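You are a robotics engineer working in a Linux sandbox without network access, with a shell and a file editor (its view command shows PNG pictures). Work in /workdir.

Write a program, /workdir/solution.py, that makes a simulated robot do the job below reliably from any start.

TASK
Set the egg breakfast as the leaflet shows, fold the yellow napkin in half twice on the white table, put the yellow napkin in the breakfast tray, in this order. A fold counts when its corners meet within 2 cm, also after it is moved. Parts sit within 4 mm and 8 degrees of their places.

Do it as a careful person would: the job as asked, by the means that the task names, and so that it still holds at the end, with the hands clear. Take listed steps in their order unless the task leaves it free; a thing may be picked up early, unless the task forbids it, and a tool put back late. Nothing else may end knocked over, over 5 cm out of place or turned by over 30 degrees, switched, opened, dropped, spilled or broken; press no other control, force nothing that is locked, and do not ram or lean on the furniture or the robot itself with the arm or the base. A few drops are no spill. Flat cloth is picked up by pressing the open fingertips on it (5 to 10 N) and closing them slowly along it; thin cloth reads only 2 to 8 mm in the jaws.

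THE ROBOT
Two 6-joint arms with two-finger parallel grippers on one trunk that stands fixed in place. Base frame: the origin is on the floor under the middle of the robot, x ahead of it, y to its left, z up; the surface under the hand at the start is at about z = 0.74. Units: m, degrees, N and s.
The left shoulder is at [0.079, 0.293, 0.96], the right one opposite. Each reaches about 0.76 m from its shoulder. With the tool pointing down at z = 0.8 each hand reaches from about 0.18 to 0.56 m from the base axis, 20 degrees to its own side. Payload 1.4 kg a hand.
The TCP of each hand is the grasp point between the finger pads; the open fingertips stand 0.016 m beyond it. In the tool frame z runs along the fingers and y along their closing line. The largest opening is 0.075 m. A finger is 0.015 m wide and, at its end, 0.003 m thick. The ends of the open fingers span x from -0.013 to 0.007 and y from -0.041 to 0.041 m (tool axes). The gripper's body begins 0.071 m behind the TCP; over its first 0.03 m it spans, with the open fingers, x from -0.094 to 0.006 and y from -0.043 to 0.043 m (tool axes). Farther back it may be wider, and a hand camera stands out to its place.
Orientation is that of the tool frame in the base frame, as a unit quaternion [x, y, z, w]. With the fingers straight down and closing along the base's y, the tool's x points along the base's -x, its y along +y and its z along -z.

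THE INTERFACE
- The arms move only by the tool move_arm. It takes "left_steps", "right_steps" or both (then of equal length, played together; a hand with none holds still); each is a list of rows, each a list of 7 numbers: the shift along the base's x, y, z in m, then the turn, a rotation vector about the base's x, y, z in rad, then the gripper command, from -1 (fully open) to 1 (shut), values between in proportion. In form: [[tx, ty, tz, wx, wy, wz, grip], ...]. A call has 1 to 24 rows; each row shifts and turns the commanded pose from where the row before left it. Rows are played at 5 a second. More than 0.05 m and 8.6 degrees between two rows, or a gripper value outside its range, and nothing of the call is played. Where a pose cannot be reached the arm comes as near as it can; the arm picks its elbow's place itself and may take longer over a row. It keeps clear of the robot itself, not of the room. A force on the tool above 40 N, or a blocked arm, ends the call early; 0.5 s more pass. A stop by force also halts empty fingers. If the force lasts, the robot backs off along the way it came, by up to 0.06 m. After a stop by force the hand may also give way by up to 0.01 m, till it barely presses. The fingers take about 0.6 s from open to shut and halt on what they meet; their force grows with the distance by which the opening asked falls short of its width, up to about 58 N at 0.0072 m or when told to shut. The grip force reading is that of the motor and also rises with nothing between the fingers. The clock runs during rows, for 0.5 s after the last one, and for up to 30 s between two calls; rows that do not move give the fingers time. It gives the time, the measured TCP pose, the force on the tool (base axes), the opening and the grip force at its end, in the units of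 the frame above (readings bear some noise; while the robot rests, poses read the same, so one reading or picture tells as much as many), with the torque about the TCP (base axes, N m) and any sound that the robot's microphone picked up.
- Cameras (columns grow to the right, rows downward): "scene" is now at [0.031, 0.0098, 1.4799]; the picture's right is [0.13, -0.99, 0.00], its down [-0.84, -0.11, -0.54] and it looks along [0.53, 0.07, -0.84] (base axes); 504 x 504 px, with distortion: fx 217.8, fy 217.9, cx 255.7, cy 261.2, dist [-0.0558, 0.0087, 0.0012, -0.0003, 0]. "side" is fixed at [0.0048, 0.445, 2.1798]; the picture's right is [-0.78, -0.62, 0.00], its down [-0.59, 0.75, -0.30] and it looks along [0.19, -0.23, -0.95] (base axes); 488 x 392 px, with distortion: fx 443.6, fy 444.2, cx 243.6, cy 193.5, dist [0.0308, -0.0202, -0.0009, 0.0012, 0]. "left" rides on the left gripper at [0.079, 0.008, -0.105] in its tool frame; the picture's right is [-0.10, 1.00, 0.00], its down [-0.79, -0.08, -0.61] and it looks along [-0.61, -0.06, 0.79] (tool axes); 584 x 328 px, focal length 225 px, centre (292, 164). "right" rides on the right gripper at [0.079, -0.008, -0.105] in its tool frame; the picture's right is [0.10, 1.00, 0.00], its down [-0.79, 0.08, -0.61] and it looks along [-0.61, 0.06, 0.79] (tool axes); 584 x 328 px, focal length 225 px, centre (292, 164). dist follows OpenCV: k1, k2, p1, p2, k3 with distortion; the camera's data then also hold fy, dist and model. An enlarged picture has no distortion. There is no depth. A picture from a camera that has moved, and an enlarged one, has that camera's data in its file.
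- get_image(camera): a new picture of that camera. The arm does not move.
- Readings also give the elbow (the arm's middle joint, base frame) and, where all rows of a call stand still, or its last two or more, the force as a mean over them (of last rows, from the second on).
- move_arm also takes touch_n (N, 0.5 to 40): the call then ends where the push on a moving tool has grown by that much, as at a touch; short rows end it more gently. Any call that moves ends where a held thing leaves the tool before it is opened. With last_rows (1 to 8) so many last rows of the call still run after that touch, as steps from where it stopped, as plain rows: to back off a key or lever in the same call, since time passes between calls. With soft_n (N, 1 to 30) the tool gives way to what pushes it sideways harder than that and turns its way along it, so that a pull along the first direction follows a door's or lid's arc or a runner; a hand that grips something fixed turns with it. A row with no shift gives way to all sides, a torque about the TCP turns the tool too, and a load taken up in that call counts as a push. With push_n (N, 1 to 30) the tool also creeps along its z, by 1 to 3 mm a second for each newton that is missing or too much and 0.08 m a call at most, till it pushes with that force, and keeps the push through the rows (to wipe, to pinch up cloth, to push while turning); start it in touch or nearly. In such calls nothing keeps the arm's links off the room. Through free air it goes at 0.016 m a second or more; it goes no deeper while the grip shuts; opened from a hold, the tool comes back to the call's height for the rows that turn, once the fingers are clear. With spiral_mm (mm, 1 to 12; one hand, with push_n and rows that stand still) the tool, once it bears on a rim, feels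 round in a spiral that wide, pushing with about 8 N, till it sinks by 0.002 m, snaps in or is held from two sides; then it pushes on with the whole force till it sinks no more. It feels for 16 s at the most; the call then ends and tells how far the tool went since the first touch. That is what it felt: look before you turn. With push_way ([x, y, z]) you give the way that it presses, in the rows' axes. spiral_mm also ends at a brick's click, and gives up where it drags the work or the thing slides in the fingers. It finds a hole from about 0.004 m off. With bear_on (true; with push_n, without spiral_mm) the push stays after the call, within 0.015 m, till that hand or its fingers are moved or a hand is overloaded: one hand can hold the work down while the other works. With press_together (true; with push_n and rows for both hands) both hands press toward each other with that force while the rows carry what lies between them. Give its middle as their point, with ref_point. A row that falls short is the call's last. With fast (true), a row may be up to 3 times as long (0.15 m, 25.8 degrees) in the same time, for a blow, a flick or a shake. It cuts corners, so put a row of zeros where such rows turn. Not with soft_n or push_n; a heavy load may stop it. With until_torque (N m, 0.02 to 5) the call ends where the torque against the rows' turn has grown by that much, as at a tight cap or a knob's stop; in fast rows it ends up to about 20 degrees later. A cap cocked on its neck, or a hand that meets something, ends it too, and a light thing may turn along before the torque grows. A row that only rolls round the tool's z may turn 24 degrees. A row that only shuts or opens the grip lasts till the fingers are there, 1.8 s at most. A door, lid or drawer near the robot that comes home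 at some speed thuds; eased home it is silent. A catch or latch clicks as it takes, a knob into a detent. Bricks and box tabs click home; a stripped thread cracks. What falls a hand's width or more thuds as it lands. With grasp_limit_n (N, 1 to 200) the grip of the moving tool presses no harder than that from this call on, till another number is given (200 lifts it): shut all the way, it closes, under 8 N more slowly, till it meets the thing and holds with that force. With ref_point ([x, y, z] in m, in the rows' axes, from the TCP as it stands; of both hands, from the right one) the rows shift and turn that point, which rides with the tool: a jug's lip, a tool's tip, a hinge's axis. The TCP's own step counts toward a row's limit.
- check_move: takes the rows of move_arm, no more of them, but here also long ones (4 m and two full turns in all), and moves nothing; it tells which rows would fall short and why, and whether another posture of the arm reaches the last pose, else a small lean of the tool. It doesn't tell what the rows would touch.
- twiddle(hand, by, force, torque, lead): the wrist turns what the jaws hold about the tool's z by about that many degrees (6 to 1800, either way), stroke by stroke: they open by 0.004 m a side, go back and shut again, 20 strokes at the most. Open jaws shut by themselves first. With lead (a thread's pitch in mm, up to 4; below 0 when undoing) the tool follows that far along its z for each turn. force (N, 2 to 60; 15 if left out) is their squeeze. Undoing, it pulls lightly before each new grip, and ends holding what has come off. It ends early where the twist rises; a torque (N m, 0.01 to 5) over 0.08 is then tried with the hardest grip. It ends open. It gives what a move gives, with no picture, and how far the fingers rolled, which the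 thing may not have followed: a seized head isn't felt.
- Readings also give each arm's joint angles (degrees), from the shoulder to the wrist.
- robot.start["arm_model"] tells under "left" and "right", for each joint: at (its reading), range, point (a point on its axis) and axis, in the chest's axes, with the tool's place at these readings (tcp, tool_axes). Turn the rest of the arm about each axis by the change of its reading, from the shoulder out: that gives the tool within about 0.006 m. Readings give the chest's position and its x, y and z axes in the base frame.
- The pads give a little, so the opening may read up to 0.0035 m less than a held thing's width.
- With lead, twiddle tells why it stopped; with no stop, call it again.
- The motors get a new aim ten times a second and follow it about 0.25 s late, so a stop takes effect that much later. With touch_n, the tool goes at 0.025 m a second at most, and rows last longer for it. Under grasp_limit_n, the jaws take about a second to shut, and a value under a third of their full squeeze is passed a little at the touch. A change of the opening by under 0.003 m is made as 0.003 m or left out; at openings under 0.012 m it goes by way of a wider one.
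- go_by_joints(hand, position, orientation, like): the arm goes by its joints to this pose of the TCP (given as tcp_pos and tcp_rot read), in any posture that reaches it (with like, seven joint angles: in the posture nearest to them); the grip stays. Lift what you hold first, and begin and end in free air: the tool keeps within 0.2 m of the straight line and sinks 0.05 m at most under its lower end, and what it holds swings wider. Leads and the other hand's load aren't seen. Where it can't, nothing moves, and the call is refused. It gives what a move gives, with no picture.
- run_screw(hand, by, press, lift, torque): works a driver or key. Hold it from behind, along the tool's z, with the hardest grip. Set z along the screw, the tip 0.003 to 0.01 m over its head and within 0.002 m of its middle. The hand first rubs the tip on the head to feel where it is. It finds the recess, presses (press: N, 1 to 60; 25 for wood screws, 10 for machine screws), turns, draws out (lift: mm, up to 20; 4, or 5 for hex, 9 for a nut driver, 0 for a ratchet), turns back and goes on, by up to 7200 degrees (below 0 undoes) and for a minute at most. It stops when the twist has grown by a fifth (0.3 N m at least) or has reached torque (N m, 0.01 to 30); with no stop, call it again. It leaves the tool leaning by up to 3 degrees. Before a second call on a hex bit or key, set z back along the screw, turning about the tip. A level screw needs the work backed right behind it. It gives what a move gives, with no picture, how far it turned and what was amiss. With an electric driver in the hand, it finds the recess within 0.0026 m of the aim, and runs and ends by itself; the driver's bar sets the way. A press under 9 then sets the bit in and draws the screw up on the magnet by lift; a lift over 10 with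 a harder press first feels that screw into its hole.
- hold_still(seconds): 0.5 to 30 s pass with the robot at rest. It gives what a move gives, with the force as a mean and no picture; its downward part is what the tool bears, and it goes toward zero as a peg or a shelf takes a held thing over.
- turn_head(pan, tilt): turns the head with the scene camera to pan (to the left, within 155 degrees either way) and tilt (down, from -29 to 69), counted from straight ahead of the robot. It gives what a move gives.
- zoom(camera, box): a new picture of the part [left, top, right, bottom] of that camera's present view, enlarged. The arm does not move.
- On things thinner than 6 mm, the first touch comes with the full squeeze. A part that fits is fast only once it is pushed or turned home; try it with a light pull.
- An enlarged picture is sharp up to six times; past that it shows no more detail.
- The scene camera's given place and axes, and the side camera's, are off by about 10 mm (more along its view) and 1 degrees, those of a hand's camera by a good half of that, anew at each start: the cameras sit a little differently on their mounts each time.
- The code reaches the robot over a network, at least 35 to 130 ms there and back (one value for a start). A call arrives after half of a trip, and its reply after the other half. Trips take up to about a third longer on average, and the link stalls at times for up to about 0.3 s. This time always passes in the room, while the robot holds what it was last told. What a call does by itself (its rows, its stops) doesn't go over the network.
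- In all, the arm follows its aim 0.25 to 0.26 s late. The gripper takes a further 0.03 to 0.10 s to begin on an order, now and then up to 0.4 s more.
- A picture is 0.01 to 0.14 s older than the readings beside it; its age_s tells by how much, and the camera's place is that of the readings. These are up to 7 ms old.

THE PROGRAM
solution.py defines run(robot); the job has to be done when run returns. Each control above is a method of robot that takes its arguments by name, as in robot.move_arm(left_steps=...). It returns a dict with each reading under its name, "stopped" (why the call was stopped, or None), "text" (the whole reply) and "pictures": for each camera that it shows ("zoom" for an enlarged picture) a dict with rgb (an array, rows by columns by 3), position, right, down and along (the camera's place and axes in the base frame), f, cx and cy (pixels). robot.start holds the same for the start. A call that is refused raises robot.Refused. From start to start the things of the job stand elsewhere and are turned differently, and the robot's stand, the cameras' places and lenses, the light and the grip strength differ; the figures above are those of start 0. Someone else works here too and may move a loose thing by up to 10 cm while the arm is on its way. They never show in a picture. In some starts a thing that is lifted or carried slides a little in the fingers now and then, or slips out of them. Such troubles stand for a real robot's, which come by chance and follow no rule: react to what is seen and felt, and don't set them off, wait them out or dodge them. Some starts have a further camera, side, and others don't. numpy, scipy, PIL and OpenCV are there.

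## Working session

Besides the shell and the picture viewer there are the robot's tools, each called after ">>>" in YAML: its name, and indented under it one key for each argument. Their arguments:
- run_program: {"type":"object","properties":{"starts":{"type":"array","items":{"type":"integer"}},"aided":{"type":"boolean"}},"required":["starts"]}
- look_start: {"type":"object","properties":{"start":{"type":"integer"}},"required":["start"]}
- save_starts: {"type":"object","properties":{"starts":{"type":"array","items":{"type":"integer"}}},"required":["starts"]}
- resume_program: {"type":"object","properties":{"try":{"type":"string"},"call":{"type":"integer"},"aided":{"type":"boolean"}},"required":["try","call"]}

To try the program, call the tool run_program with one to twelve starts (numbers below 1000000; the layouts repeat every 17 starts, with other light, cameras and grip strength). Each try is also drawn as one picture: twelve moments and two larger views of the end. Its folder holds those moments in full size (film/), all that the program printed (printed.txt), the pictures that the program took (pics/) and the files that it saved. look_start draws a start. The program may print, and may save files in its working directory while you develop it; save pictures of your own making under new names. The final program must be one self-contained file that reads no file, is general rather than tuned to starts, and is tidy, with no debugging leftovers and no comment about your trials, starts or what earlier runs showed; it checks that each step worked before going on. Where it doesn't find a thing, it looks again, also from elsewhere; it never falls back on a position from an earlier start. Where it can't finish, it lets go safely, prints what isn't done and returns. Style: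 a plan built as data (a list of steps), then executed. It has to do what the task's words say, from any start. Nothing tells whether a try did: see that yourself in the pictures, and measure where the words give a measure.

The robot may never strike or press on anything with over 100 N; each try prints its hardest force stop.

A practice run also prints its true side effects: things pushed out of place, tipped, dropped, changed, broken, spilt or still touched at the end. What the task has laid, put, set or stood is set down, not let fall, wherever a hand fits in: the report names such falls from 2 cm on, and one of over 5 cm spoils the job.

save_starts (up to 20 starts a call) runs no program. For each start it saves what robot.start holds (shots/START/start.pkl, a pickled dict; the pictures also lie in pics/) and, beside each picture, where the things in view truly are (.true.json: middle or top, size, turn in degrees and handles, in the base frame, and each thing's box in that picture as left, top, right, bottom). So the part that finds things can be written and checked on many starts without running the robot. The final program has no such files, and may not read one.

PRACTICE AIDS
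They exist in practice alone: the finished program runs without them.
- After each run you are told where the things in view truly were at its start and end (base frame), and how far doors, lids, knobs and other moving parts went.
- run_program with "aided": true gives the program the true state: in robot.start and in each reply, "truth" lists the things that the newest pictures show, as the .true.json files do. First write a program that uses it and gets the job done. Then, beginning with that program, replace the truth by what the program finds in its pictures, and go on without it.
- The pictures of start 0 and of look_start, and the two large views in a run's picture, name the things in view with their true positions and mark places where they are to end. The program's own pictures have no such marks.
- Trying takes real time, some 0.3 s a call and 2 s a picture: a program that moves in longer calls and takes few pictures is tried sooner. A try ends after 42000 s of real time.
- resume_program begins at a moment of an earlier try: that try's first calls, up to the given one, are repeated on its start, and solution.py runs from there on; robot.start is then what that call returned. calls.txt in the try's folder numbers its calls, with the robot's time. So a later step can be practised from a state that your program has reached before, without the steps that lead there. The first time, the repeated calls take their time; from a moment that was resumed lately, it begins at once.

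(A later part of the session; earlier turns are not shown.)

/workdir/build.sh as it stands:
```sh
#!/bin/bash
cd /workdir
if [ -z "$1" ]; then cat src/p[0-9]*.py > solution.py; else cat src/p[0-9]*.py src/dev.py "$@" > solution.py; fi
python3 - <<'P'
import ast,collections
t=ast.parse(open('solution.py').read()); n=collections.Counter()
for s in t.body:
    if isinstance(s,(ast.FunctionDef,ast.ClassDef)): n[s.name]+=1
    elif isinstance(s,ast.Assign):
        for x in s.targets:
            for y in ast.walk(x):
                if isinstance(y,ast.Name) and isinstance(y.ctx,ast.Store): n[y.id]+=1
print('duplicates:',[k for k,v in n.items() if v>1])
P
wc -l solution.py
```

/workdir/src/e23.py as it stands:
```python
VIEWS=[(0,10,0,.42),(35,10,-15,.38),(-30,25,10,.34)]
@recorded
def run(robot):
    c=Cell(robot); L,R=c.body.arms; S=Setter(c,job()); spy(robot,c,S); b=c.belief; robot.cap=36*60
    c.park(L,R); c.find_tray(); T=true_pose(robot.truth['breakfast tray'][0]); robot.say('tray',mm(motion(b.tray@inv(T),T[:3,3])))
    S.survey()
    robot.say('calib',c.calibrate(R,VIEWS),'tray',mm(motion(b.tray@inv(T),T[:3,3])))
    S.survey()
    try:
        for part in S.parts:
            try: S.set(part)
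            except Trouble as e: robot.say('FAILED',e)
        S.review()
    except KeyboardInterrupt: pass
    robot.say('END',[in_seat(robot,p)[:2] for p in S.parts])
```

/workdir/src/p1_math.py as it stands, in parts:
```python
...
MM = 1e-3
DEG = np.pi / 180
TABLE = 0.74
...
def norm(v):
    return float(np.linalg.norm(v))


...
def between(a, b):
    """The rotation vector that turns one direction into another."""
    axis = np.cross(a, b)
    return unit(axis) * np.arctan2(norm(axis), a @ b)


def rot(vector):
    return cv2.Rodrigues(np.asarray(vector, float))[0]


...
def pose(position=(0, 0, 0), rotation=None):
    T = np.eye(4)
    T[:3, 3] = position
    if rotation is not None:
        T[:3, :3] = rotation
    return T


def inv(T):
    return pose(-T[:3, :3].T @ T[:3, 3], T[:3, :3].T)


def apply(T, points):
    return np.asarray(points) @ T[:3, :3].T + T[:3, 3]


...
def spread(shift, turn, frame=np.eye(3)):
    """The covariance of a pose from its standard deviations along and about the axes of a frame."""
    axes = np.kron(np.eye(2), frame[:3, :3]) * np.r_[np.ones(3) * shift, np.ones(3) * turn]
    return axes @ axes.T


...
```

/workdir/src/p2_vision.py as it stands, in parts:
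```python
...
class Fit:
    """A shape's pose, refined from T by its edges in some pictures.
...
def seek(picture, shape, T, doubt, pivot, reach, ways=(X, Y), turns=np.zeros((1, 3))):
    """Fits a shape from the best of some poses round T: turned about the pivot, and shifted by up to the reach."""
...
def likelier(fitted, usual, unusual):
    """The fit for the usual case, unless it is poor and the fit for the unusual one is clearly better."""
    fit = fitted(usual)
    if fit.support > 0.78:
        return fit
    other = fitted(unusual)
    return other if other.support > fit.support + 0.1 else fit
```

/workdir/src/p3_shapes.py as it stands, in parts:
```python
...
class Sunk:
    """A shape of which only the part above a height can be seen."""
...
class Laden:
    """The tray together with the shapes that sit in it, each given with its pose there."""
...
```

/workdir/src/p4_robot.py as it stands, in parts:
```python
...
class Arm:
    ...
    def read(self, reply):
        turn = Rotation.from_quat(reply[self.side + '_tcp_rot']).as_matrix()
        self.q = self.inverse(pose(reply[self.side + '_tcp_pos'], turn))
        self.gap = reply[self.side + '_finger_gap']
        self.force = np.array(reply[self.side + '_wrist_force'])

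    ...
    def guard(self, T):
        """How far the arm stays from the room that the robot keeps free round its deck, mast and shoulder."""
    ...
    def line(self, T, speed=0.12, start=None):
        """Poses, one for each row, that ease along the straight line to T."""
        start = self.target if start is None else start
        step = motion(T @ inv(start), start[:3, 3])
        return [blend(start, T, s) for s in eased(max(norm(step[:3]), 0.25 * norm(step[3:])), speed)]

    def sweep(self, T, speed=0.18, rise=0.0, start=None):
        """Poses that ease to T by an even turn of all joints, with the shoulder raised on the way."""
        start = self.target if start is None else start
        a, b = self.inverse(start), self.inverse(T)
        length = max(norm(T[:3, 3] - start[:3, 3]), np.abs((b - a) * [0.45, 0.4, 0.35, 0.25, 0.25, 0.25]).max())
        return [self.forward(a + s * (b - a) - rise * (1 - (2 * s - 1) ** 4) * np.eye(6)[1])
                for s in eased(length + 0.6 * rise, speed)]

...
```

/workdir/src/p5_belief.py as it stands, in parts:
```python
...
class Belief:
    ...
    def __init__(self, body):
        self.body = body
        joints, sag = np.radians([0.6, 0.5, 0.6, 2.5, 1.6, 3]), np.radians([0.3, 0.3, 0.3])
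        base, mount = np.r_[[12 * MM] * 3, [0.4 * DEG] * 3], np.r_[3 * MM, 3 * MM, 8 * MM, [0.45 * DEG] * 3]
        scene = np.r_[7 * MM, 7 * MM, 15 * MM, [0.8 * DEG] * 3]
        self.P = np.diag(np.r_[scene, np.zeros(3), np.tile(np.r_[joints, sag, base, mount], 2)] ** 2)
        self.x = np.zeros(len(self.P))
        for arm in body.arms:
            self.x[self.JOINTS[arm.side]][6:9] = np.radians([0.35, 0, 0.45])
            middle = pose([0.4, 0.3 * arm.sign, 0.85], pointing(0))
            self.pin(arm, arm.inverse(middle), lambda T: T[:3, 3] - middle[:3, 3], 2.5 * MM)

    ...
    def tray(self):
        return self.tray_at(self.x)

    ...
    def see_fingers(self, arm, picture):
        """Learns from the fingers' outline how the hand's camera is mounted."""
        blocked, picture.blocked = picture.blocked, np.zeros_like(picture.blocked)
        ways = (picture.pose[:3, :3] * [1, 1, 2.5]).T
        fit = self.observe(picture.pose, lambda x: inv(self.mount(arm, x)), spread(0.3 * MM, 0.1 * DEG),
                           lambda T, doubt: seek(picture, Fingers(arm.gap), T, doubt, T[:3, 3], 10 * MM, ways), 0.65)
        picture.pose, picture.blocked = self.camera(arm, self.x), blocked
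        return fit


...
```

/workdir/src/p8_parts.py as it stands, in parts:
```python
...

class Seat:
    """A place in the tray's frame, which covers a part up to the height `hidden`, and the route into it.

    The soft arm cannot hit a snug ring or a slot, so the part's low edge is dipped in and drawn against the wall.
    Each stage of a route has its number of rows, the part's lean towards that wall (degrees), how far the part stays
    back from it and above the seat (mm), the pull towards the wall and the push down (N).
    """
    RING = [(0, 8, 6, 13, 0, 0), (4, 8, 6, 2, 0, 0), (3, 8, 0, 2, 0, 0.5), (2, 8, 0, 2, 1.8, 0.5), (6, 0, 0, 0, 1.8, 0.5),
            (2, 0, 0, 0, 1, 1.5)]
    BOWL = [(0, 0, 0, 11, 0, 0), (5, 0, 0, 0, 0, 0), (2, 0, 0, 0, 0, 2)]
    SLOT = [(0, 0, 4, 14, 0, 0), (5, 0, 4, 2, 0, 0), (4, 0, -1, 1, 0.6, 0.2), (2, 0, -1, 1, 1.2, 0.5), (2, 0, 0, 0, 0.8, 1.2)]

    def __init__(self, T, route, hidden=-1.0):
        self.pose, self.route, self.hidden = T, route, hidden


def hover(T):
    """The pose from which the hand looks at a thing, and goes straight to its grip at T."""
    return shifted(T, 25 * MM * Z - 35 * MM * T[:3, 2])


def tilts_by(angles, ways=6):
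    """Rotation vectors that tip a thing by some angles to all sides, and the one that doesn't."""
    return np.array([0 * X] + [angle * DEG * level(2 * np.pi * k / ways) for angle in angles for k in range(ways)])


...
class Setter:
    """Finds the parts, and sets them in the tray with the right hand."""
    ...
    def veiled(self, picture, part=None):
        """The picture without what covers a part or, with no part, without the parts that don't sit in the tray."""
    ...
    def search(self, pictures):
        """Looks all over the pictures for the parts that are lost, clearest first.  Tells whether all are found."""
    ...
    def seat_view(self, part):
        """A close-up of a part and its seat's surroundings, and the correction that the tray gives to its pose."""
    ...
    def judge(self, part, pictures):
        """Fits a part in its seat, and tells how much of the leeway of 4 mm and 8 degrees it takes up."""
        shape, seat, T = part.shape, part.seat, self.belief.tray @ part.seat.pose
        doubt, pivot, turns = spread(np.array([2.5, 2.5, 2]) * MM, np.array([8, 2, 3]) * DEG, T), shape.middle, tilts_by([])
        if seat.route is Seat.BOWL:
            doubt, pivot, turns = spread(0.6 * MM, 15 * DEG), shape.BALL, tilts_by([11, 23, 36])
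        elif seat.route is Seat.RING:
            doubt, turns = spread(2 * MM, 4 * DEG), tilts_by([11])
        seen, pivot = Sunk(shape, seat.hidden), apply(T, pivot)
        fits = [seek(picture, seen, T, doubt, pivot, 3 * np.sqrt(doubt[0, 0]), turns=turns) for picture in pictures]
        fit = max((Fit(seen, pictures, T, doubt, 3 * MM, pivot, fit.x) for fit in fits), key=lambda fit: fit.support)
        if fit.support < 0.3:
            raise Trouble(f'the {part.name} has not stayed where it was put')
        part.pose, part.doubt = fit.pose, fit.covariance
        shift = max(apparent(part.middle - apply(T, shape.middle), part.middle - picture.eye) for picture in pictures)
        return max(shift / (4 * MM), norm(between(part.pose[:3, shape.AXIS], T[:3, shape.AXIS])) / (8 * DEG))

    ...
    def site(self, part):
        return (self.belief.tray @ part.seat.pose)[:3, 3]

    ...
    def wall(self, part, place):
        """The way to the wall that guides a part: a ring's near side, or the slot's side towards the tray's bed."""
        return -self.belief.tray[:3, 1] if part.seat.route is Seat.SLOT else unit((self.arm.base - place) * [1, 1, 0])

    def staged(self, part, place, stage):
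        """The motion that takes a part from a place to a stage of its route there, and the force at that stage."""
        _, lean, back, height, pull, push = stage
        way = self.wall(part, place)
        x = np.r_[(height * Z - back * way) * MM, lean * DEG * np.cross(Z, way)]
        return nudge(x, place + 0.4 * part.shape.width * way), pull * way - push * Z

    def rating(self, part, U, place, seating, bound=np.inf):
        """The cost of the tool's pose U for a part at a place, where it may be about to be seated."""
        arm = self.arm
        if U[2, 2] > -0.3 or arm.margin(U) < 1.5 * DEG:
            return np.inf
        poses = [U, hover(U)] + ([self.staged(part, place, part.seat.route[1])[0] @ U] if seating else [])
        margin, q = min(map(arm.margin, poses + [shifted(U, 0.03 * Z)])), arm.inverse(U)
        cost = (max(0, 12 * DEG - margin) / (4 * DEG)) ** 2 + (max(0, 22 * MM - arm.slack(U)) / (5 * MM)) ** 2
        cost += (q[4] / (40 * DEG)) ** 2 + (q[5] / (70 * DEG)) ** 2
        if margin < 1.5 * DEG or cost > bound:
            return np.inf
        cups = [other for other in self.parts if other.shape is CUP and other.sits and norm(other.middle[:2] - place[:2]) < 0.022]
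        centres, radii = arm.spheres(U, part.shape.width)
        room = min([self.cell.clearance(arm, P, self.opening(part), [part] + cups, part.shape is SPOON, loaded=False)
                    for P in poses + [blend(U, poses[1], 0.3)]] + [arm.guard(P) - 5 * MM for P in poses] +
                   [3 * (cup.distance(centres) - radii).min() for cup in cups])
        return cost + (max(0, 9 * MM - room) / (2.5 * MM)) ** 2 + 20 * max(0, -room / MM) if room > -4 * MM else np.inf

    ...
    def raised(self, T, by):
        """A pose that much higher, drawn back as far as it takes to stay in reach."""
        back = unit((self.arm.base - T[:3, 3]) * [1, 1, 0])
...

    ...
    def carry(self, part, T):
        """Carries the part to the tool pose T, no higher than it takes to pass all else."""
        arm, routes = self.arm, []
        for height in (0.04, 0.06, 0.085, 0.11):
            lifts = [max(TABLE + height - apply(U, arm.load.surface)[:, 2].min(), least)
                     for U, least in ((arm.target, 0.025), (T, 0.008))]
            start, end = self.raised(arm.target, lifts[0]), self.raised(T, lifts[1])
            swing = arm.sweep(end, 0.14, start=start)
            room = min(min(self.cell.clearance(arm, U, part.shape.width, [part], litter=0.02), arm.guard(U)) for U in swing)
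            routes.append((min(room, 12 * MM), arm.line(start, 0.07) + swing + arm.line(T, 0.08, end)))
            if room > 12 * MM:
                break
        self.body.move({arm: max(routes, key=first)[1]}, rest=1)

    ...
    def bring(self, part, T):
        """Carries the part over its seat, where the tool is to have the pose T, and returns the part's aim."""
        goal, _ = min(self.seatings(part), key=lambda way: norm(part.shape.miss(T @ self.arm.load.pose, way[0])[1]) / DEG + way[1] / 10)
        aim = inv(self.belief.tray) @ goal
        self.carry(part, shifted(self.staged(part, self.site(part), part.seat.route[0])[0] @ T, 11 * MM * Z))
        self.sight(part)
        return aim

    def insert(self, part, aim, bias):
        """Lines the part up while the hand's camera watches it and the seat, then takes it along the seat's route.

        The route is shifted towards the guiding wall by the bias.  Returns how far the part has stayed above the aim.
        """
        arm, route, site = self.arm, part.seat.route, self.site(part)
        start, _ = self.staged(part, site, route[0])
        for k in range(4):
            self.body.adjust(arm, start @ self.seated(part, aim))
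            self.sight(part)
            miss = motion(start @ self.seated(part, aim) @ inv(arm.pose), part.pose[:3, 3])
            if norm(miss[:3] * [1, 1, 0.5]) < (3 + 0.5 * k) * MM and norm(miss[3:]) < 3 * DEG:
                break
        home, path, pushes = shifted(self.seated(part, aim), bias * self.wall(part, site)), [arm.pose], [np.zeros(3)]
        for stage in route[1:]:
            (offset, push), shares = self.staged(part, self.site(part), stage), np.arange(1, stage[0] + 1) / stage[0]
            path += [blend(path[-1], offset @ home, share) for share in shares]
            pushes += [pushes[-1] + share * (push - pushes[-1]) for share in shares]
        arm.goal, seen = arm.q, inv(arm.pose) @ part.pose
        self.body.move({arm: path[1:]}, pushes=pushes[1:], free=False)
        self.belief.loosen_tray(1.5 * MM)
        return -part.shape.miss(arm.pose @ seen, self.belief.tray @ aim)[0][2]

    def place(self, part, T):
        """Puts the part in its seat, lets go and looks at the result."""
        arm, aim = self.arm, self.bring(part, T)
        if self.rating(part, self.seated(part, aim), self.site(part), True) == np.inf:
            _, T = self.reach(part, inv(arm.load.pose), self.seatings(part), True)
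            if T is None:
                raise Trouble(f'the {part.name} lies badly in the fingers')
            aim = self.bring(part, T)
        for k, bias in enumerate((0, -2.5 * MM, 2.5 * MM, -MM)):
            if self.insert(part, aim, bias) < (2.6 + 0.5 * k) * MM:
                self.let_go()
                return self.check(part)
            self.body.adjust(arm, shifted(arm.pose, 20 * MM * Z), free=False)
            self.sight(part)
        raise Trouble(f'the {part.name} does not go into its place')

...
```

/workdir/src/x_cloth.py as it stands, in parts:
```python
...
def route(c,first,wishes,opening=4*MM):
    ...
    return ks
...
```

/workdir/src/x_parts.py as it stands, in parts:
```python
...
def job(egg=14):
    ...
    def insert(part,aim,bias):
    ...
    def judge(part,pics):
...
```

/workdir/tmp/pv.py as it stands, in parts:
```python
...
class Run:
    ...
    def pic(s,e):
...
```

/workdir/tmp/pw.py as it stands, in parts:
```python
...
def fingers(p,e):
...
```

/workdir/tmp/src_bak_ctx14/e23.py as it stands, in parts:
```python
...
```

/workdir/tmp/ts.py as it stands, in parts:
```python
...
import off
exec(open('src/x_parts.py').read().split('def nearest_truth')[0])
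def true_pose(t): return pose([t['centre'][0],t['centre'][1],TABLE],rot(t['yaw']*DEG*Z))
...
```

```bash
cd /workdir && cat > tmp/ed.py <<'E'
import glob
P={int(f[5]):f for f in glob.glob('src/p[0-9]_*.py')}
def sub(f,a,b):
    f=P.get(f,f); s=open(f).read(); assert s.count(a)==1,(f,a,s.count(a)); open(f,'w').write(s.replace(a,b))
E
python3 - <<'E'
exec(open('tmp/ed.py').read())
sub(5,"np.r_[3 * MM, 3 * MM, 8 * MM, [0.45 * DEG] * 3]","np.r_[4 * MM, 4 * MM, 8 * MM, [0.45 * DEG] * 3]")
sub(5,"* [1, 1, 2.5]).T","* [1, 1, 2]).T")
sub(5,"10 * MM, ways), 0.65)\n","14 * MM, ways), 0.65)\n        if fit:\n            self.P[self.MOUNT[arm.side]] = self.P[:, self.MOUNT[arm.side]] = 0\n")
s=open(P[8]).read(); a=s.index('class Seat:'); b=s.index('def hover(')
s=s[:a]+'''class Route:
    """The way into a seat.

    The soft arm cannot hit a snug ring or a slot, so the part's low edge is dipped in and drawn against the wall.
    Each stage has its number of rows, the part's lean towards that wall (degrees), how far the part stays back from it
    and above the seat (mm), the pull towards the wall and the push down (N).  Each try has its shift towards the wall,
    and the height above the seat at which the part counts as in (mm).
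    """

    def __init__(self, stages, tries):
        self.stages, self.tries = stages, np.array(tries) * MM


RING = Route([(0, 8, 6, 13, 0, 0), (4, 8, 6, 2, 0, 0), (3, 8, 0, 2, 0, 0.5), (2, 8, 0, 2, 1.8, 0.5), (6, 0, 0, 0, 1.8, 0.5),
              (2, 0, 0, 0, 1, 1.5)], [(0, 2.6), (-2.5, 3.1), (2.5, 3.6), (-1, 4.1)])
BOWL = Route([(0, 0, 0, 11, 0, 0), (5, 0, 0, 0, 0, 0), (2, 0, 0, 0, 0, 2)], [(0, 3.5), (0, 6), (0, 8)])
SLOT = Route([(0, 0, 3, 14, 0, 0), (5, 0, 3, 2, 0, 0), (4, 0, -2, 1, 0.8, 0.2), (2, 0, -2, 1, 1.4, 0.5), (2, 0, 0, 0, 0.8, 1.2)],
             [(0, 3.4), (2.5, 3.6), (-2.5, 3.9), (1, 4.2)])


class Seat:
    """A place in the tray's frame, which covers a part up to the height `hidden`, and the route into it."""

    def __init__(self, T, route, hidden=-1.0):
        self.pose, self.route, self.hidden = T, route, hidden


'''+s[b:]
for n in ('RING','BOWL','SLOT'): s=s.replace('Seat.'+n,n)
s=s.replace('part.seat.route[1]','part.seat.route.stages[1]').replace('part.seat.route[0]','part.seat.route.stages[0]')
open(P[8],'w').write(s)
sub(8,"arm, route, site = self.arm, part.seat.route, self.site(part)\n        start, _ = self.staged(part, site, route[0])","arm, stages, site = self.arm, part.seat.route.stages, self.site(part)\n        start, _ = self.staged(part, site, stages[0])")
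sub(8,"for stage in route[1:]:","for stage in stages[1:]:")
sub(8,'''        for k, bias in enumerate((0, -2.5 * MM, 2.5 * MM, -MM)):
            if self.insert(part, aim, bias) < (2.6 + 0.5 * k) * MM:''','''        for bias, height in part.seat.route.tries:
            if self.insert(part, aim, bias) < height:''')
sub(8,'''            swing = arm.sweep(end, 0.14, start=start)
''','''            swing = [self.raised(U, max(0, min(start[2, 3], end[2, 3]) - U[2, 3])) for U in arm.sweep(end, 0.14, start=start)]
''')
sub(8,'''            routes.append((min(room, 12 * MM), arm.line(start, 0.07) + swing + arm.line(T, 0.08, end)))
            if room > 12 * MM:''','''            routes.append((room, arm.line(start, 0.07) + swing + arm.line(T, 0.08, end)))
            if room > 24 * MM:''')
sub(8,"for height in (0.04, 0.06, 0.085, 0.11):","for height in (0.05, 0.07, 0.09, 0.11, 0.13):")
sub(8,"litter=0.02), arm.guard(U)) for U in swing)","litter=0.012), arm.guard(U) + 12 * MM) for U in swing)")
sub(8,'''            doubt, turns = spread(2 * MM, 4 * DEG), tilts_by([11])
        seen, pivot = Sunk(shape, seat.hidden), apply(T, pivot)
        fits = [seek(picture, seen, T, doubt, pivot, 3 * np.sqrt(doubt[0, 0]), turns=turns) for picture in pictures]
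        fit = max((Fit(seen, pictures, T, doubt, 3 * MM, pivot, fit.x) for fit in fits), key=lambda fit: fit.support)
        if fit.support < 0.3:''','''            doubt, pivot, turns = spread(2 * MM, 8 * DEG), 0 * X, tilts_by([11, 25])
        seen, pivot = Sunk(shape, seat.hidden), apply(T, pivot)

        def fitted(askew):
            starts = [seek(picture, seen, T, doubt, pivot, 3 * np.sqrt(doubt[0, 0]), turns=turns).x
                      for picture in pictures] if askew else [np.zeros(6)]
            return max((Fit(seen, pictures, T, doubt, 2.5 * MM, pivot, x) for x in starts), key=lambda fit: fit.support)

        fit = likelier(fitted, False, True)
        if fit.support < 0.22:''')
for n in ('RING','BOWL','SLOT'):
    s=open('src/x_parts.py').read().replace('Seat.'+n,n); open('src/x_parts.py','w').write(s)
E
cat tmp/ts.py
```

```text
# offline sight / check / review with the new code on old pictures
import sys,re,types; sys.path.insert(0,'/workdir/tmp'); sys.path.insert(0,'/workdir/src')
from pw import *
import off
exec(open('src/x_parts.py').read().split('def nearest_truth')[0])
def true_pose(t): return pose([t['centre'][0],t['centre'][1],TABLE],rot(t['yaw']*DEG*Z))
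class B:
    def see_tray(s,arm,pics,within,shape):
        f=Fit(Laden(shape),pics,s.tray,spread(3*MM,(.6 if arm else .25)*DEG),within); s.fit=f; return f
    def loosen_tray(s,by): pass
    def look(s,*a): return s.pics.pop(0)
res={}; mode=sys.argv[2]
for s in sys.argv[3:]:
    d=f'runs/{sys.argv[1]}_start{s}'; r=Run(d); cnt={}; prev=None
    for e in r.data:
        w,prev=prev,e
        if mode=='review':
            if not(e['label']=='survey' and not e['hand'] and w and w['label']!='survey'): continue
            w=e
        elif not e['label'].startswith(mode) or e.get('result') is None: continue
        Tt=true_pose(e['truth']['breakfast tray'][0])
        S=Setter.__new__(Setter); S.parts=job(); S.belief=b=B(); b.tray=w['tray']; S.arm=types.SimpleNamespace(pose=w['tool'],gap=w['gap'],load=None)
        def truth(q):
            g=apply(Tt@q.seat.pose,q.shape.middle); t=min(e['truth'][q.name],key=lambda t:norm(np.array(t['centre'])-g)); return apply(inv(Tt),t['centre']),t['tilt'],norm(np.array(t['centre'])-g)
        for q,(n,T,pl) in zip(S.parts,w['parts']):
            q.pose=T; q.sits=q.placed=pl and truth(q)[2]<.004
        if mode=='review':
            p=r.pic(e); S.see_tray(None,[p],12*MM); out=[]
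            for q in S.parts:
                if q.sits:
                    try: v=f'{S.judge(q,[S.veiled(p,q)]):.2f}'
                    except Trouble: v='XX'
                    out.append(f'{q.name[:5]} {v}/{truth(q)[1]}')
            print(s,e['call'],f'{b.fit.support:.2f}',*out); continue
        name=e['part']; part=[q for q in S.parts if q.name==name]; part=min(part,key=lambda q:norm(q.seat.pose[:3,3]-(inv(w['tray'])@w['tool'])[:3,3])); part.sits=False
        b.pics=[r.pic(w),r.pic(e)]
        for p in b.pics: fingers(p,e)
        if mode=='sight':
            if truth(part)[0][2]-part.seat.pose[2,3]-part.shape.middle[2]<.0085: continue
            cnt[name]=cnt.get(name,0)+1
            if cnt[name]>2: continue
            S.arm.load=Thing(part.shape,w['load0']); S.anchor=w['anchor']; fits=[]
            def lk(f,a,c):
                def g(x): fits.append(f(x)); return fits[-1]
                return likelier0(g,a,c)
            likelier0=globals().get('likelier0') or off.likelier; off.likelier=lk
            S.sight(part); extra=[round(f.support,2) for f in (fits[0],fits[-1])[:len(fits)]]
        else:
            part.pose=b.tray@part.seat.pose
            try: extra=round(S.judge(part,[S.seat_view(part)[0]]),2)
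            except Trouble: extra='XX'
        err=(apply(inv(b.tray),part.middle)-truth(part)[0])*1e3; res.setdefault(name[:5],[]).append(err)
        print(s,e['call'],name[:5],f'T{b.fit.support:.2f}',extra,err.round(1).tolist(),f'tilt {np.arccos(min(1,part.pose[2,2]))/DEG:.0f}/{truth(part)[1]}',flush=True)
for k,v in res.items(): v=np.array(v); print(k,len(v),np.median(v,0),np.percentile(np.abs(v),85,axis=0))
```

```bash
cd /workdir && cat > tmp/tc.py <<'E'
# offline check with the new code on the pictures of a run
import sys,re,types; sys.path.insert(0,'/workdir/tmp'); sys.path.insert(0,'/workdir/src')
from pw import *
import off
exec(open('src/x_parts.py').read().split('def nearest_truth')[0])
def true_pose(t): return pose([t['centre'][0],t['centre'][1],TABLE],rot(t['yaw']*DEG*Z))
class B:
    def see_tray(s,arm,pics,within,shape):
        f=Fit(Laden(shape),pics,s.tray,spread(3*MM,(.6 if arm else .25)*DEG),within); s.fit=f; return f
    def loosen_tray(s,by): pass
    def look(s,*a): return s.pics.pop(0)
likelier0=off.likelier
for s in sys.argv[3:]:
    r=Run(f'runs/{sys.argv[1]}_start{s}'); group=[]
    for e in r.data:
        group=group+[e] if e['label'].startswith('check') else []
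        if not group or e.get('result') is None or not re.search(sys.argv[2],e['part']): continue
        w=group[0]; Tt=true_pose(e['truth']['breakfast tray'][0])
        S=Setter.__new__(Setter); S.parts=job(); S.belief=b=B(); b.tray=w['tray']; S.arm=types.SimpleNamespace(pose=w['tool'],gap=w['gap'],load=None)
        def truth(q):
            g=apply(Tt@q.seat.pose,q.shape.middle); t=min(e['truth'][q.name],key=lambda t:norm(np.array(t['centre'])-g)); return apply(inv(Tt),t['centre']),t['tilt'],norm(np.array(t['centre'])-g)
        for q,(n,T,pl) in zip(S.parts,w['parts']): q.pose=T; q.sits=q.placed=pl and truth(q)[2]<.004
        name=e['part']; part=min([q for q in S.parts if q.name==name],key=lambda q:norm(q.seat.pose[:3,3]-(inv(w['tray'])@w['tool'])[:3,3])); part.sits=False
        b.pics=[r.pic(g) for g in group[:2]]
        for p in b.pics: fingers(p,w)
        part.pose=b.tray@part.seat.pose; pics=[S.seat_view(part)[0]]
        if len(group)>2:
            p=r.pic(group[-1]); S.see_tray(None,[p],12*MM); pics.append(S.veiled(p,part))
        fits=[]
        def lk(f,a,c):
            def g(x): fits.append(f(x)); return fits[-1]
            return likelier0(g,a,c)
        off.likelier=lk
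        try: v=round(S.judge(part,pics),2)
        except Trouble: v='XX'
        tl=lambda T:round(np.arccos(min(1,T[2,2]))/DEG)
        print(s,e['call'],name[:5],v,[(round(f.support,2),tl(f.pose)) for f in fits],'true',truth(part)[1],round(truth(part)[2]*1e3,1),flush=True); group=[]
E
(python3 tmp/tc.py 027 'boiled|salt|spoon' 102 103 104 105 107 108 > tmp/a.txt &  python3 tmp/tc.py 027 'boiled|salt|spoon' 110 111 112 115 116 118 > tmp/b.txt; wait); cat tmp/a.txt tmp/b.txt
```

```text
102 76 salt  0.29 [(0.56, 2), (0.54, 2)] true 0 1.1
102 136 brown 0.38 [(0.8, 3)] true 4 0.2
102 157 white 0.55 [(0.32, 4), (0.37, 5)] true 1 0.6
102 183 woode 0.52 [(0.81, 1)] true 0 1.0
103 85 salt  0.28 [(0.55, 1), (0.53, 1)] true 0 0.9
103 136 brown 0.15 [(0.88, 1)] true 1 2.2
103 157 white 0.42 [(0.45, 3), (0.37, 3)] true 1 1.2
103 180 woode 0.33 [(0.8, 1)] true 0 1.3
104 79 salt  0.43 [(0.57, 3), (0.52, 3)] true 0 1.1
104 135 brown 0.33 [(0.76, 3), (0.76, 3)] true 1 0.4
104 159 white 0.46 [(0.52, 4), (0.53, 4)] true 1 1.1
104 197 woode 0.31 [(0.77, 2), (0.78, 2)] true 0 1.6
105 85 salt  0.29 [(0.61, 1), (0.6, 1)] true 0 1.5
105 132 brown 0.1 [(0.66, 0), (0.65, 0)] true 1 2.0
105 154 white 0.18 [(0.55, 1), (0.53, 1)] true 0 0.9
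105 178 woode 0.35 [(0.79, 1)] true 0 2.0
107 96 salt  0.2 [(0.79, 0)] true 0 1.2
107 146 brown 1.7 [(0.65, 14), (0.73, 14)] true 14 1.0
107 172 brown 0.69 [(0.59, 6), (0.6, 6)] true 8 0.8
107 196 white 1.0 [(0.28, 8), (0.48, 8)] true 11 0.8
107 217 white 0.42 [(0.51, 3), (0.55, 3)] true 3 0.8
108 142 salt  0.24 [(0.53, 1), (0.55, 1)] true 0 1.6
108 245 brown 0.24 [(0.82, 2)] true 2 0.8
108 277 white 0.5 [(0.32, 4), (0.31, 4)] true 1 0.3
108 340 woode 0.54 [(0.83, 1)] true 0 1.3
110 111 salt  0.22 [(0.52, 2), (0.52, 2)] true 0 0.8
110 189 brown 0.23 [(0.93, 2)] true 3 1.5
110 259 white XX [(0.2, 8), (0.25, 18)] true 61 28.6
110 303 woode 0.55 [(0.76, 2), (0.76, 2)] true 0 3.6
111 82 salt  0.58 [(0.57, 5), (0.53, 1)] true 0 1.0
111 126 brown 0.32 [(0.76, 3), (0.71, 2)] true 1 2.3
111 147 white 0.74 [(0.29, 6), (0.36, 5)] true 2 1.6
111 171 woode 0.52 [(0.77, 1), (0.77, 1)] true 0 1.8
112 122 salt  0.67 [(0.4, 5), (0.37, 27)] true 28 5.9
115 81 salt  0.18 [(0.6, 1), (0.63, 0)] true 0 1.9
115 126 brown 0.37 [(0.64, 3), (0.63, 3)] true 1 1.2
115 147 white 0.09 [(0.44, 1), (0.61, 1)] true 1 1.5
115 172 woode 0.35 [(0.67, 7), (0.67, 7)] true 0 1.4
116 81 salt  0.24 [(0.54, 1), (0.55, 1)] true 0 0.8
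118 82 salt  0.14 [(0.6, 1), (0.59, 1)] true 0 0.8
118 129 brown 0.12 [(0.79, 1)] true 1 0.7
118 158 white 0.28 [(0.56, 2), (0.4, 2)] true 1 1.0
118 181 white 0.91 [(0.48, 7), (0.49, 7)] true 1 1.3
118 207 white 0.17 [(0.53, 1), (0.48, 1)] true 6 0.9
118 246 woode 0.49 [(0.75, 2), (0.76, 2)] true 0 1.5
```

```bash
cd /workdir && python3 - <<'E'
exec(open('tmp/ed.py').read())
sub(8,'''        return max(shift / (4 * MM), norm(between(part.pose[:3, shape.AXIS], T[:3, shape.AXIS])) / (8 * DEG))''','''        tilt = norm(between(part.pose[:3, shape.AXIS], T[:3, shape.AXIS]))
        return max(shift / (4 * MM), tilt / (8 * DEG)) - max(0, 0.7 - fit.support)''')
sub(8,'''tells how much of the leeway of 4 mm and 8 degrees it takes up."""''','''tells how much of the leeway of 4 mm and 8 degrees it clearly takes up."""''')
E
./build.sh src/x_parts.py src/e23.py && (time N=9000 python3 tmp/fakep.py src/e23.py 8) 2>&1 | tail -15 | cut -c1-200
```

```text
duplicates: []
1926 solution.py
[161 t=210 r=24]   insert 0.0 high 0.0 [271.4, -213.8, -2.5] 0 12
[169 t=223 r=26]   judge wooden 0.0 [0.0, 0.0, -0.0, 0.0, 0.0, 0.0] [271.4, -213.8, -2.5] 0 12
[169 t=223 r=26]   check [0.9] T0.90 err[-271.4, 213.8, 2.5] tilt 0/0 
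[169 t=223 r=26] RESULT wooden egg spoon True [271.4, -213.8, -2.5] 0 12 tray [0.491, -0.028]
[170 t=223 r=26]   judge salt s 0.0 [0.0, 0.0, -0.0, 0.0, 0.0, 0.0] [217.9, -50.7, -1.3] 0 12
[170 t=223 r=26]   judge pepper 0.0 [0.0, 0.0, -0.0, 0.0, 0.0, 0.0] [230.3, -37.2, -1.3] 0 12
[170 t=223 r=26]   judge brown  0.0 [0.0, 0.0, -0.0, 0.0, 0.0, 0.0] [432.4, -94.5, -37.8] 76 122
[170 t=223 r=26]   judge white  0.0 [0.0, 0.0, -0.0, 0.0, 0.0, 0.0] [121.8, -124.0, -24.8] 0 12
[170 t=223 r=26]   judge wooden 0.0 [0.0, 0.0, -0.0, 0.0, 0.0, 0.0] [271.4, -213.8, -2.5] 0 12
[170 t=223 r=26] END [([305.6, -197.3, -1.8], 0), ([137.6, -197.3, -1.8], 0), ([217.9, -50.7, -1.3], 0), ([230.3, -37.2, -1.3], 0), ([432.4, -94.5, -37.8], 76), ([121.8, -124.0, -24.8], 0), ([271.4, -


real	0m26.673s
user	0m26.604s
sys	0m0.117s
```

```bash
cd /workdir && cat src/e20.py src/x_f3.py; wc -c src/x_*.py
```

```text
@recorded
def run(robot):
    n=[1,3,4,5,6,9,10,13,14,16,0,2,7,8,11,12,15].index(layout(robot))
    off=np.array([(.17,.13,.25),(.15,.11,.27)][n%2]); s0,pitch=.042,36; tension=.002; apex=[.172,.182][n//3%2]; flip=145; apex2=[.175,.188][n//2%2]; hp=[45,60,30][n//2%3]; t1=[.7,1.,1.3][n%3]; t2=[1.,1.3,.7][n//4%3]; mid=[.055,.067][n%2]; patting=n%4==0
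    robot.say('variant',off,'apex',apex,apex2,'tight',t1,t2,'mid',mid,'hp',hp,patting); c=prepare(robot); leaflet(c); L,R=c.body.arms; fake=[corners(robot)]; now=lambda:fake[0] if FAKE else corners(robot); T1=2*MM
    robot.data=[]; look=c.belief.look
    def keep(*k):
        p=look(*k)
        if p: robot.data.append(dict(call=len(robot.log)-1,camera=p.pose,arms=[a.pose for a in (L,R)],gaps=[a.gap for a in (L,R)],K=corners(robot),x=c.belief.x.copy()))
        return p
    c.belief.look=keep
    def moved(p,q): fake[0]=moved_by(fake[0],p,q) if norm(fake[0][0]-fake[0][2])>.4 else fake[0]+q-p
    c.moved=moved
    def axes(K): return unit(flatv(K[2]-K[3]+K[1]-K[0])),unit(flatv(K[1]-K[2]+K[0]-K[3]))
    c.park(L); c.shots('start'); K=now(); width,length=norm(K[2]-K[3]),norm(K[1]-K[2]); e,f=axes(K); xs=.345 if c.left<.38 else .325
    gap=(np.abs(apply(inv(c.belief.tray),K[0]+np.linspace(0,1,30)[:,None]*(K[3]-K[0]))[:,:2])-TRAY.HALF).max(1).min()
    if gap<3*MM:
        free_napkin(c,K,.018-gap); c.belief.put_tray(true_pose(robot.truth['breakfast tray'][0]),1*MM,.3*DEG); K=now(); e,f=axes(K)
    def spot(): K=now(); e,f=axes(K); return K[2]+.06*f-.052*e
    p=spot(); N=moved_by(K,p,p+(c.left+.031-K[2,1])*Y)
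    if N[2,0]<xs-.006 or N[3,0]<.31 or abs(heading(axes(N)[1])+3*DEG)>7*DEG:
        Q=np.c_[K[[2,3,0,1],:2],np.full(4,TABLE)]; spots=[Q[0]-s*e+t*f for s in np.arange(.035,width-.03,.025) for t in np.arange(.035,length-.03,.025)]
        J,path,w,b=plan2(c,Q,np.array([max(xs,min(K[2,0],.36)),c.left-.012,TABLE]),wrap(4*DEG-heading(f)),spots); robot.say('plan',f'J{J:.1f} turn {w/DEG:.0f} bulge {b}',mm(path[0]-Q[0]),mm(path[-1]-path[0]))
        haul3(c,L,path,T1); fake[0]=apply(pose(path[-1],rot(w*Z))@pose(-path[0]),K); c.shots('brought'); K=now()
    for attempt in range(2):
        present(c,L,spot,lambda:now()[2],T1,.030,.021,gain=1.12); K=now()
        if attempt==0:
            T=solve(c,R,flatv(K[3])+[.035,.04,TABLE+T1],flat(40,pitch+10,0),(10,10,8),also=[lambda T:(shifted(T,.05*Z),4*MM)])
            c.travel({R:shifted(T,.05*Z)},{R:0.}); low=shifted(T,.028*Z); c.body.move({R:R.line(low,.07)},rest=1); c.body.settle({R:low},1.5*MM,2); touch(c,R,T,Z,TABLE+T1,3.5); lift_off(c,R,T[:3,:3],.07); K=now()
        if side_grip2(c,L,K[2,0]+.021,True): break
        back_out(c,L,[.03*Y+.01*Z,.04*Y+.07*Z])
    else: return
    K=now(); G=apply(L.pose,END); e,f=axes(K); d=norm(K[2]-G); D=unit(flatv(K[2]-G))*d; L.inset,L.tail=D@e,-D@f; robot.say('L holds',mm(K[2]-G))
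    goal=np.r_[K[3,:2],TABLE]+unit(off)*(width-L.inset)
    glide(c,[{L:(G+[s,s,h]*(goal-G),flat(-48,27+28*h))} for s,h in ((.06,.25),(.4,.7),(1,1))],.09,'sail',rest=2); c.shots('sail')
    way=heading(off)/DEG+3
    for s in (s0,s0+.018):
        K3=now()[3]; rise=unit(off); P=K3+np.array([.010,.036,.038])*(K3[2]<TABLE+.012)*.045/.055+rise*(s-.045*(K3[2]<TABLE+.012))
        if straddle(c,R,P,way,pitch,.022): break
        back_out(c,R,[-.05*R.target[:3,2]],.07)
    else: return
    K3=now()[3]; D=(K3-apply(R.pose,END))@R.pose[:3,:3]; robot.say('R holds (tool)',mm(D)); c.shots('both'); R.tail=.02; R.inset=np.sqrt(max(norm(D)**2-.02**2,.02**2)) if not FAKE else s
    nu=np.arcsin(unit(apply(L.target,END)-apply(R.target,END))@R.target[:3,2])/DEG+4
    O=np.array([.365,c.left-.2]); hfold5(c,now,O,width,length,tension,apex,4 if c.left>.44 else 0,nu,t1); c.shots('FOLD 1')
    fake[0]=np.r_[O,TABLE]+np.array([[0,-.175,0],[0,.175,0],[0,.175,0],[0,-.175,0]]); K=now()
    if max(norm(K[1]-K[2]),norm(K[0]-K[3]))>.06: c.park(L); c.shots('end'); return
    def strip(): K=now(); e=unit(flatv(K[1]+K[2]-K[0]-K[3])); return K,e,np.cross(e,Z)
    def spot(): K,e,f=strip(); return K[[1,2]].mean(0)+.07*f-.05*e
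    def point(): K,e,f=strip(); A=K[[1,2]].mean(0); return A+mid*f+.6*abs((K[1]-K[2])@e)/2*e
    for attempt in range(2):
        present(c,L,spot,point,2*T1,.029,0); K=now()
        if side_grip2(c,L,point()[0],False): break
        back_out(c,L,[.03*Y+.01*Z,.04*Y+.07*Z])
    else: return
    K,e,f=strip(); fold_over3(c,L,now,flip,apex2,K,apply(L.pose,END),t2); c.shots('gone'); fake[0]=K[[0,0,0,0]]; K=now(); S=K.mean(0); d=unit(e+f)
    if max(norm(k-S) for k in K)>.05: c.park(L); c.shots('end'); return
    if patting: pat(c,L,S,-d,4*T1)
    c.park(L); c.shots('FOLD 2'); K=now(); S=flatv(K.mean(0))+TABLE*Z; size=.17
    P=S+.07*f+.1*e; w=wrap(-65*DEG-heading(d)); S2=P+rot(w*Z)@(S-P); by=np.array([np.clip(xs+.03-S2[0],-.04,.04),min(.1,c.left-.035-S2[1]),0]); robot.say('expect',mm(S2+by))
    twirl(c,L,P,w,by,4*T1); fake[0]=apply(pose(P+by,rot(w*Z))@pose(-P),K); c.park(L); c.shots('turned'); d=rot(w*Z)@d
    if norm(flatv(now().mean(0)-S2-by))>.06: return
    def point(): K=now(); return K.mean(0)+.6*(K[:,1].max()-K[:,1].mean())*Y
    for attempt in range(2):
        present(c,L,lambda:now().mean(0)+.062*d,point,4*T1,.033,0,pitch=40); S=now().mean(0)
        if side_grip2(c,L,S[0]+.022*d[0]/-d[1],False): break
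        back_out(c,L,[.03*Y+.01*Z,.04*Y+.07*Z])
    else: return
    carry3(c,L,d,norm(now().mean(0)-apply(L.pose,END)),size,hp,[0,.015][n%2])
def free_napkin(c,K,by):
    L,R=c.body.arms; body=c.body; tray=c.belief.tray; out=tray[:3,0]*np.sign(tray[1,0]); f=np.cross(out,Z); P=tray[:3,3]+(TRAY.HALF[0]-TRAY.WALL/2)*out-.01*f+.011*Z
    T=solve(c,R,P,pointing(heading(f),20*DEG),(5,40,2),.035,also=[lambda T:(shifted(T,.06*Z),.035)],room=2*MM); why=R.why
    c.travel({R:shifted(T,.06*Z)},{R:.035}); low=shifted(T,.025*Z); body.move({R:R.line(low,.07)},rest=1); body.settle({R:low},1*MM,2); eyes(c,[R],0)
    body.move({R:R.line(T,.05)},rest=1); body.grip(R,0,4); body.grip(R,0,2); body.robot.say('rim',why,st(R)); eyes(c,[R],0)
    U=nudge(np.r_[0,0,0,.015/.24*f],tray[:3,3]-TRAY.HALF[0]*out)@T
    R.push=2*Z; body.move({R:R.line(U,.04)},rest=2,free=False); body.robot.say('raised',st(R)); c.shots('raised'); body.robot.say(body.robot.truth['breakfast tray'][0]); eyes(c,[R],0)
    p=K.mean(0)+.11*Y; haul3(c,L,np.array([p,p+by*Y]),2*MM); c.moved(p,p+by*Y); c.shots('freed')
    R.push=np.zeros(3); body.move({R:R.line(T,.04)},rest=1,free=False); body.grip(R,.035,3); body.move({R:R.line(shifted(T,.06*Z),.07)},free=False); c.park(L,R); c.shots('lowered'); body.robot.say(body.robot.truth['breakfast tray'][0])
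def hfold5(c,now,O,width,length,tension,apex,way,nu,tight):
    L,R=arms=c.body.arms; robot=c.body.robot; tail=(L.tail+R.tail)/2; half={a:width/2-a.inset+tension/2 for a in arms}; hang=length-tail; h=length/2; f=level(way*DEG); n=np.cross(Z,f); W=rot(way*DEG*Z)
    P0={a:apply(a.target,END) for a in arms}; L0=L.target; O=np.r_[O[:2],TABLE]; u0=unit(P0[L]-P0[R]); span=half[L]+half[R]; soft={L:(15,20,25),R:(45,6,20)}
    robot.say('holds',[(mm(a.inset),mm(a.tail)) for a in arms],'span',mm(span),mm(norm(P0[L]-P0[R])),'nu',round(np.arcsin(u0@R.target[:3,2])/DEG))
    def key(s,z,flip,flipR,by={}):
        return {a:(O+s*f+z*Z+a.sign*half[a]*n+(a.tail-tail)*(rot(flip*DEG*n)@f)+by.get(a,0),W@(rot(.45*flip*DEG*Y)@flat(-48,27) if a is L else rot(flipR*DEG*Y)@flat(nu,0)),soft[a]) for a in arms}
    back=.045 if c.left>.44 else .065; top=key(-back,hang+.02,80,25); M0=(P0[L]+P0[R])/2; M1=(top[L][0]+top[R][0])/2; turn=np.cross(u0,n); turn=unit(turn)*np.arccos(u0@n)
    def mix(m,k):
        u=rot(m*turn)@u0; M=M0+[m*k,m,k]*(M1-M0); d=(norm(P0[L]-P0[R])*(1-m)+span*m-.006)/2
        return {L:(M+d*u,blend(L0,pose(rotation=top[L][1]),m)[:3,:3],soft[L]),R:(M-d*u,edge_frame(u)@rot((90-65*m)*DEG*Y)@flat(nu,0),soft[R])}
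    glide2(c,[mix(.12,.16),mix(.35,.42),mix(.6,.68),mix(.82,.88),top],.11,'hung',rest=3); c.shots('hung'); eyes(c,arms,0)
    if min(a.gap for a in arms)<.3*MM: raise Trouble('lost')
    glide2(c,[key(.01-back,hang-.005,80,25),key(.085-back,hang-.04,90,25),key(.125,hang-.075,90,20)],.08,'drawn'); c.shots('drawn')
    glide2(c,[key(.165,.22,90,18),key(h+.015,apex,90,15)],.08,'laid half'); c.shots('laid half'); eyes(c,arms,0)
    def aim():
        K=now(); lower={L:K[1],R:K[0]}; by={a:np.clip(flatv(lower[a]-O-a.sign*width/2*n),-.06,.06)*(not FAKE) for a in arms}; mean=(by[L]+by[R])/2
        return {a:by[a]+((mean-by[a])@n)*n for a in arms}
    d=lambda old,new:tail+(old+tight*(new-old))*MM
    by=aim(); glide2(c,[key(d(135,115),apex-.01,80,15,by),key(d(78,52),.115,55,20,by),key(d(38,21),.07,30,28,by)],.07,'came back',rest=1); c.shots('came back'); eyes(c,arms,0)
    K=now(); robot.say('by',[mm(v[:2]) for v in by.values()],[mm(v[:2]) for v in aim().values()],'tails',[mm(laid_flat(a,K[j])-flatv(apply(a.pose,END)))[:2] for a,j in ((L,2),(R,3))]); by=aim()
    glide2(c,[key(d(17,6),.04,10,36,by),key(tail-.003,.021,0,40,by),key(tail-.007,.012,0,40,by)],.05,'placed',rest=1); c.shots('placed'); eyes(c,arms,0)
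    release(c,R,up=.014); c.shots('R gone'); release(c,L); c.shots('L gone'); c.park(L,R)
def fold_over3(c,a,now,flip,apex,K,G,tight):
    robot=c.body.robot; A,B=K[[1,2]].mean(0),K[[0,3]].mean(0); e=unit(flatv(A-B)); f=np.cross(e,Z); G=flatv(G)+TABLE*Z
    alongside,bite=(G-A)@f,np.hypot((A-G)@e,(A-G)[2]); target=lambda:flatv(now()[[0,3]].mean(0)+(alongside-.003)*f+bite*e)+TABLE*Z; E=target(); S=norm(G-B); ua=.5+(apex-(S-.168))/norm(E-G)
    robot.say('fold over: along',mm(alongside),'bite',mm(bite),'yaw',round(heading(f)/DEG),'S',mm(S),'ua',round(ua,2))
    key=lambda u,z,s,by=0:{a:(G+u*(E-G)+z*Z+by,rot((36+s*(flip-36))*DEG*f)@flat(-45,0),(15,20,25))}; u=lambda old,new:1-(old+tight*(new-old))*MM/norm(E-G)
    glide2(c,[key(.03,.04,.1),key(.22,.115,.3),key(ua,apex,.55)],.09,'top'); c.shots('top')
    glide2(c,[key(u(105,85),.16,.68),key(u(72,45),.125,.8),key(u(36,15),.075,.95)],.08,'over',rest=1); c.shots('over'); eyes(c,[a],0)
    by=target()-E; glide2(c,[key(u(14,2),.042,1,by)],.06,'nearly',rest=1); c.shots('nearly'); eyes(c,[a],0); by2=target()-E; robot.say('by',mm(by[:2]),mm(by2[:2])); by=by2
    glide2(c,[key(1.01,.026,1,by),key(1.015,.016,1,by)],.04,'placed',rest=1); c.shots('placed'); eyes(c,[a],0)
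    T=a.target; c.body.move({a:[T]*3},{a:[.014]},free=False); P=apply(T,END); out=unit(-e-.35*f)
    glide(c,[{a:(P+b,T[:3,:3])} for b in (.005*Z+.01*out,.007*Z+.036*out,.045*out+.06*Z)],.05,'let go',give=(15,15,15),opening=.014)
def twirl(c,a,P,angle,by,thick,wide=.06,force=6):
    body=c.body; P=np.r_[P[:2],TABLE+thick]; best=None; way=[(0,0),(.33,0),(.67,0),(1,0),(1,.5),(1,1)]
    for end in (-80,-65,-95,-50):
        keys=[]; J=((end+85)/25)**2; whys=[]
        for t,s in way:
            T=solve(c,a,P+s*by,pointing(end*DEG-angle*(1-t)),(1,25,1),wide,start=None,also=[lambda T:(shifted(T,.05*Z),wide)]*(t==0 or s==1),room=12*MM); J+=float(a.why.split('J')[1][:-1]); keys.append(T); whys.append(a.why[a.why.index('x'):-1])
        if best is None or J<best[0]: best=J,keys,end,whys
        if J<3: break
    J,keys,end,whys=best; A=keys[0]; body.robot.say('twirl',round(angle/DEG),end,whys)
    c.travel({a:shifted(A,.06*Z)},{a:wide}); low=shifted(A,.026*Z); body.move({a:a.line(low,.07)},rest=1); body.settle({a:low},1.5*MM,2)
    touch(c,a,A,Z,TABLE+thick); aims=[]; last=apply(A,END)
    for T in along({a:keys},.075)[a]:
        p=apply(T,END); step=flatv(p-last); last=p; a.push=-force*Z+.25*force*unit(step)*(norm(step)>MM); aims.append(a.aim_at(against(T,wide,Z,TABLE+thick)))
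    body.play({a:aims+aims[-1:]*2}); body.robot.say('twirled',st(a),mm(a.pose[:3,3]-keys[-1][:3,3]),(rotvec(a.pose@inv(keys[-1]))/DEG).round(1)); eyes(c,[a],0); lift_off(c,a,keys[-1][:3,:3])
 7779 src/x_cloth.py
 6970 src/x_cone.py
10437 src/x_f2.py
 6323 src/x_f3.py
 8194 src/x_face.py
 2497 src/x_flap.py
10754 src/x_fold.py
 5367 src/x_parts.py
 9776 src/x_two.py
68097 total
```

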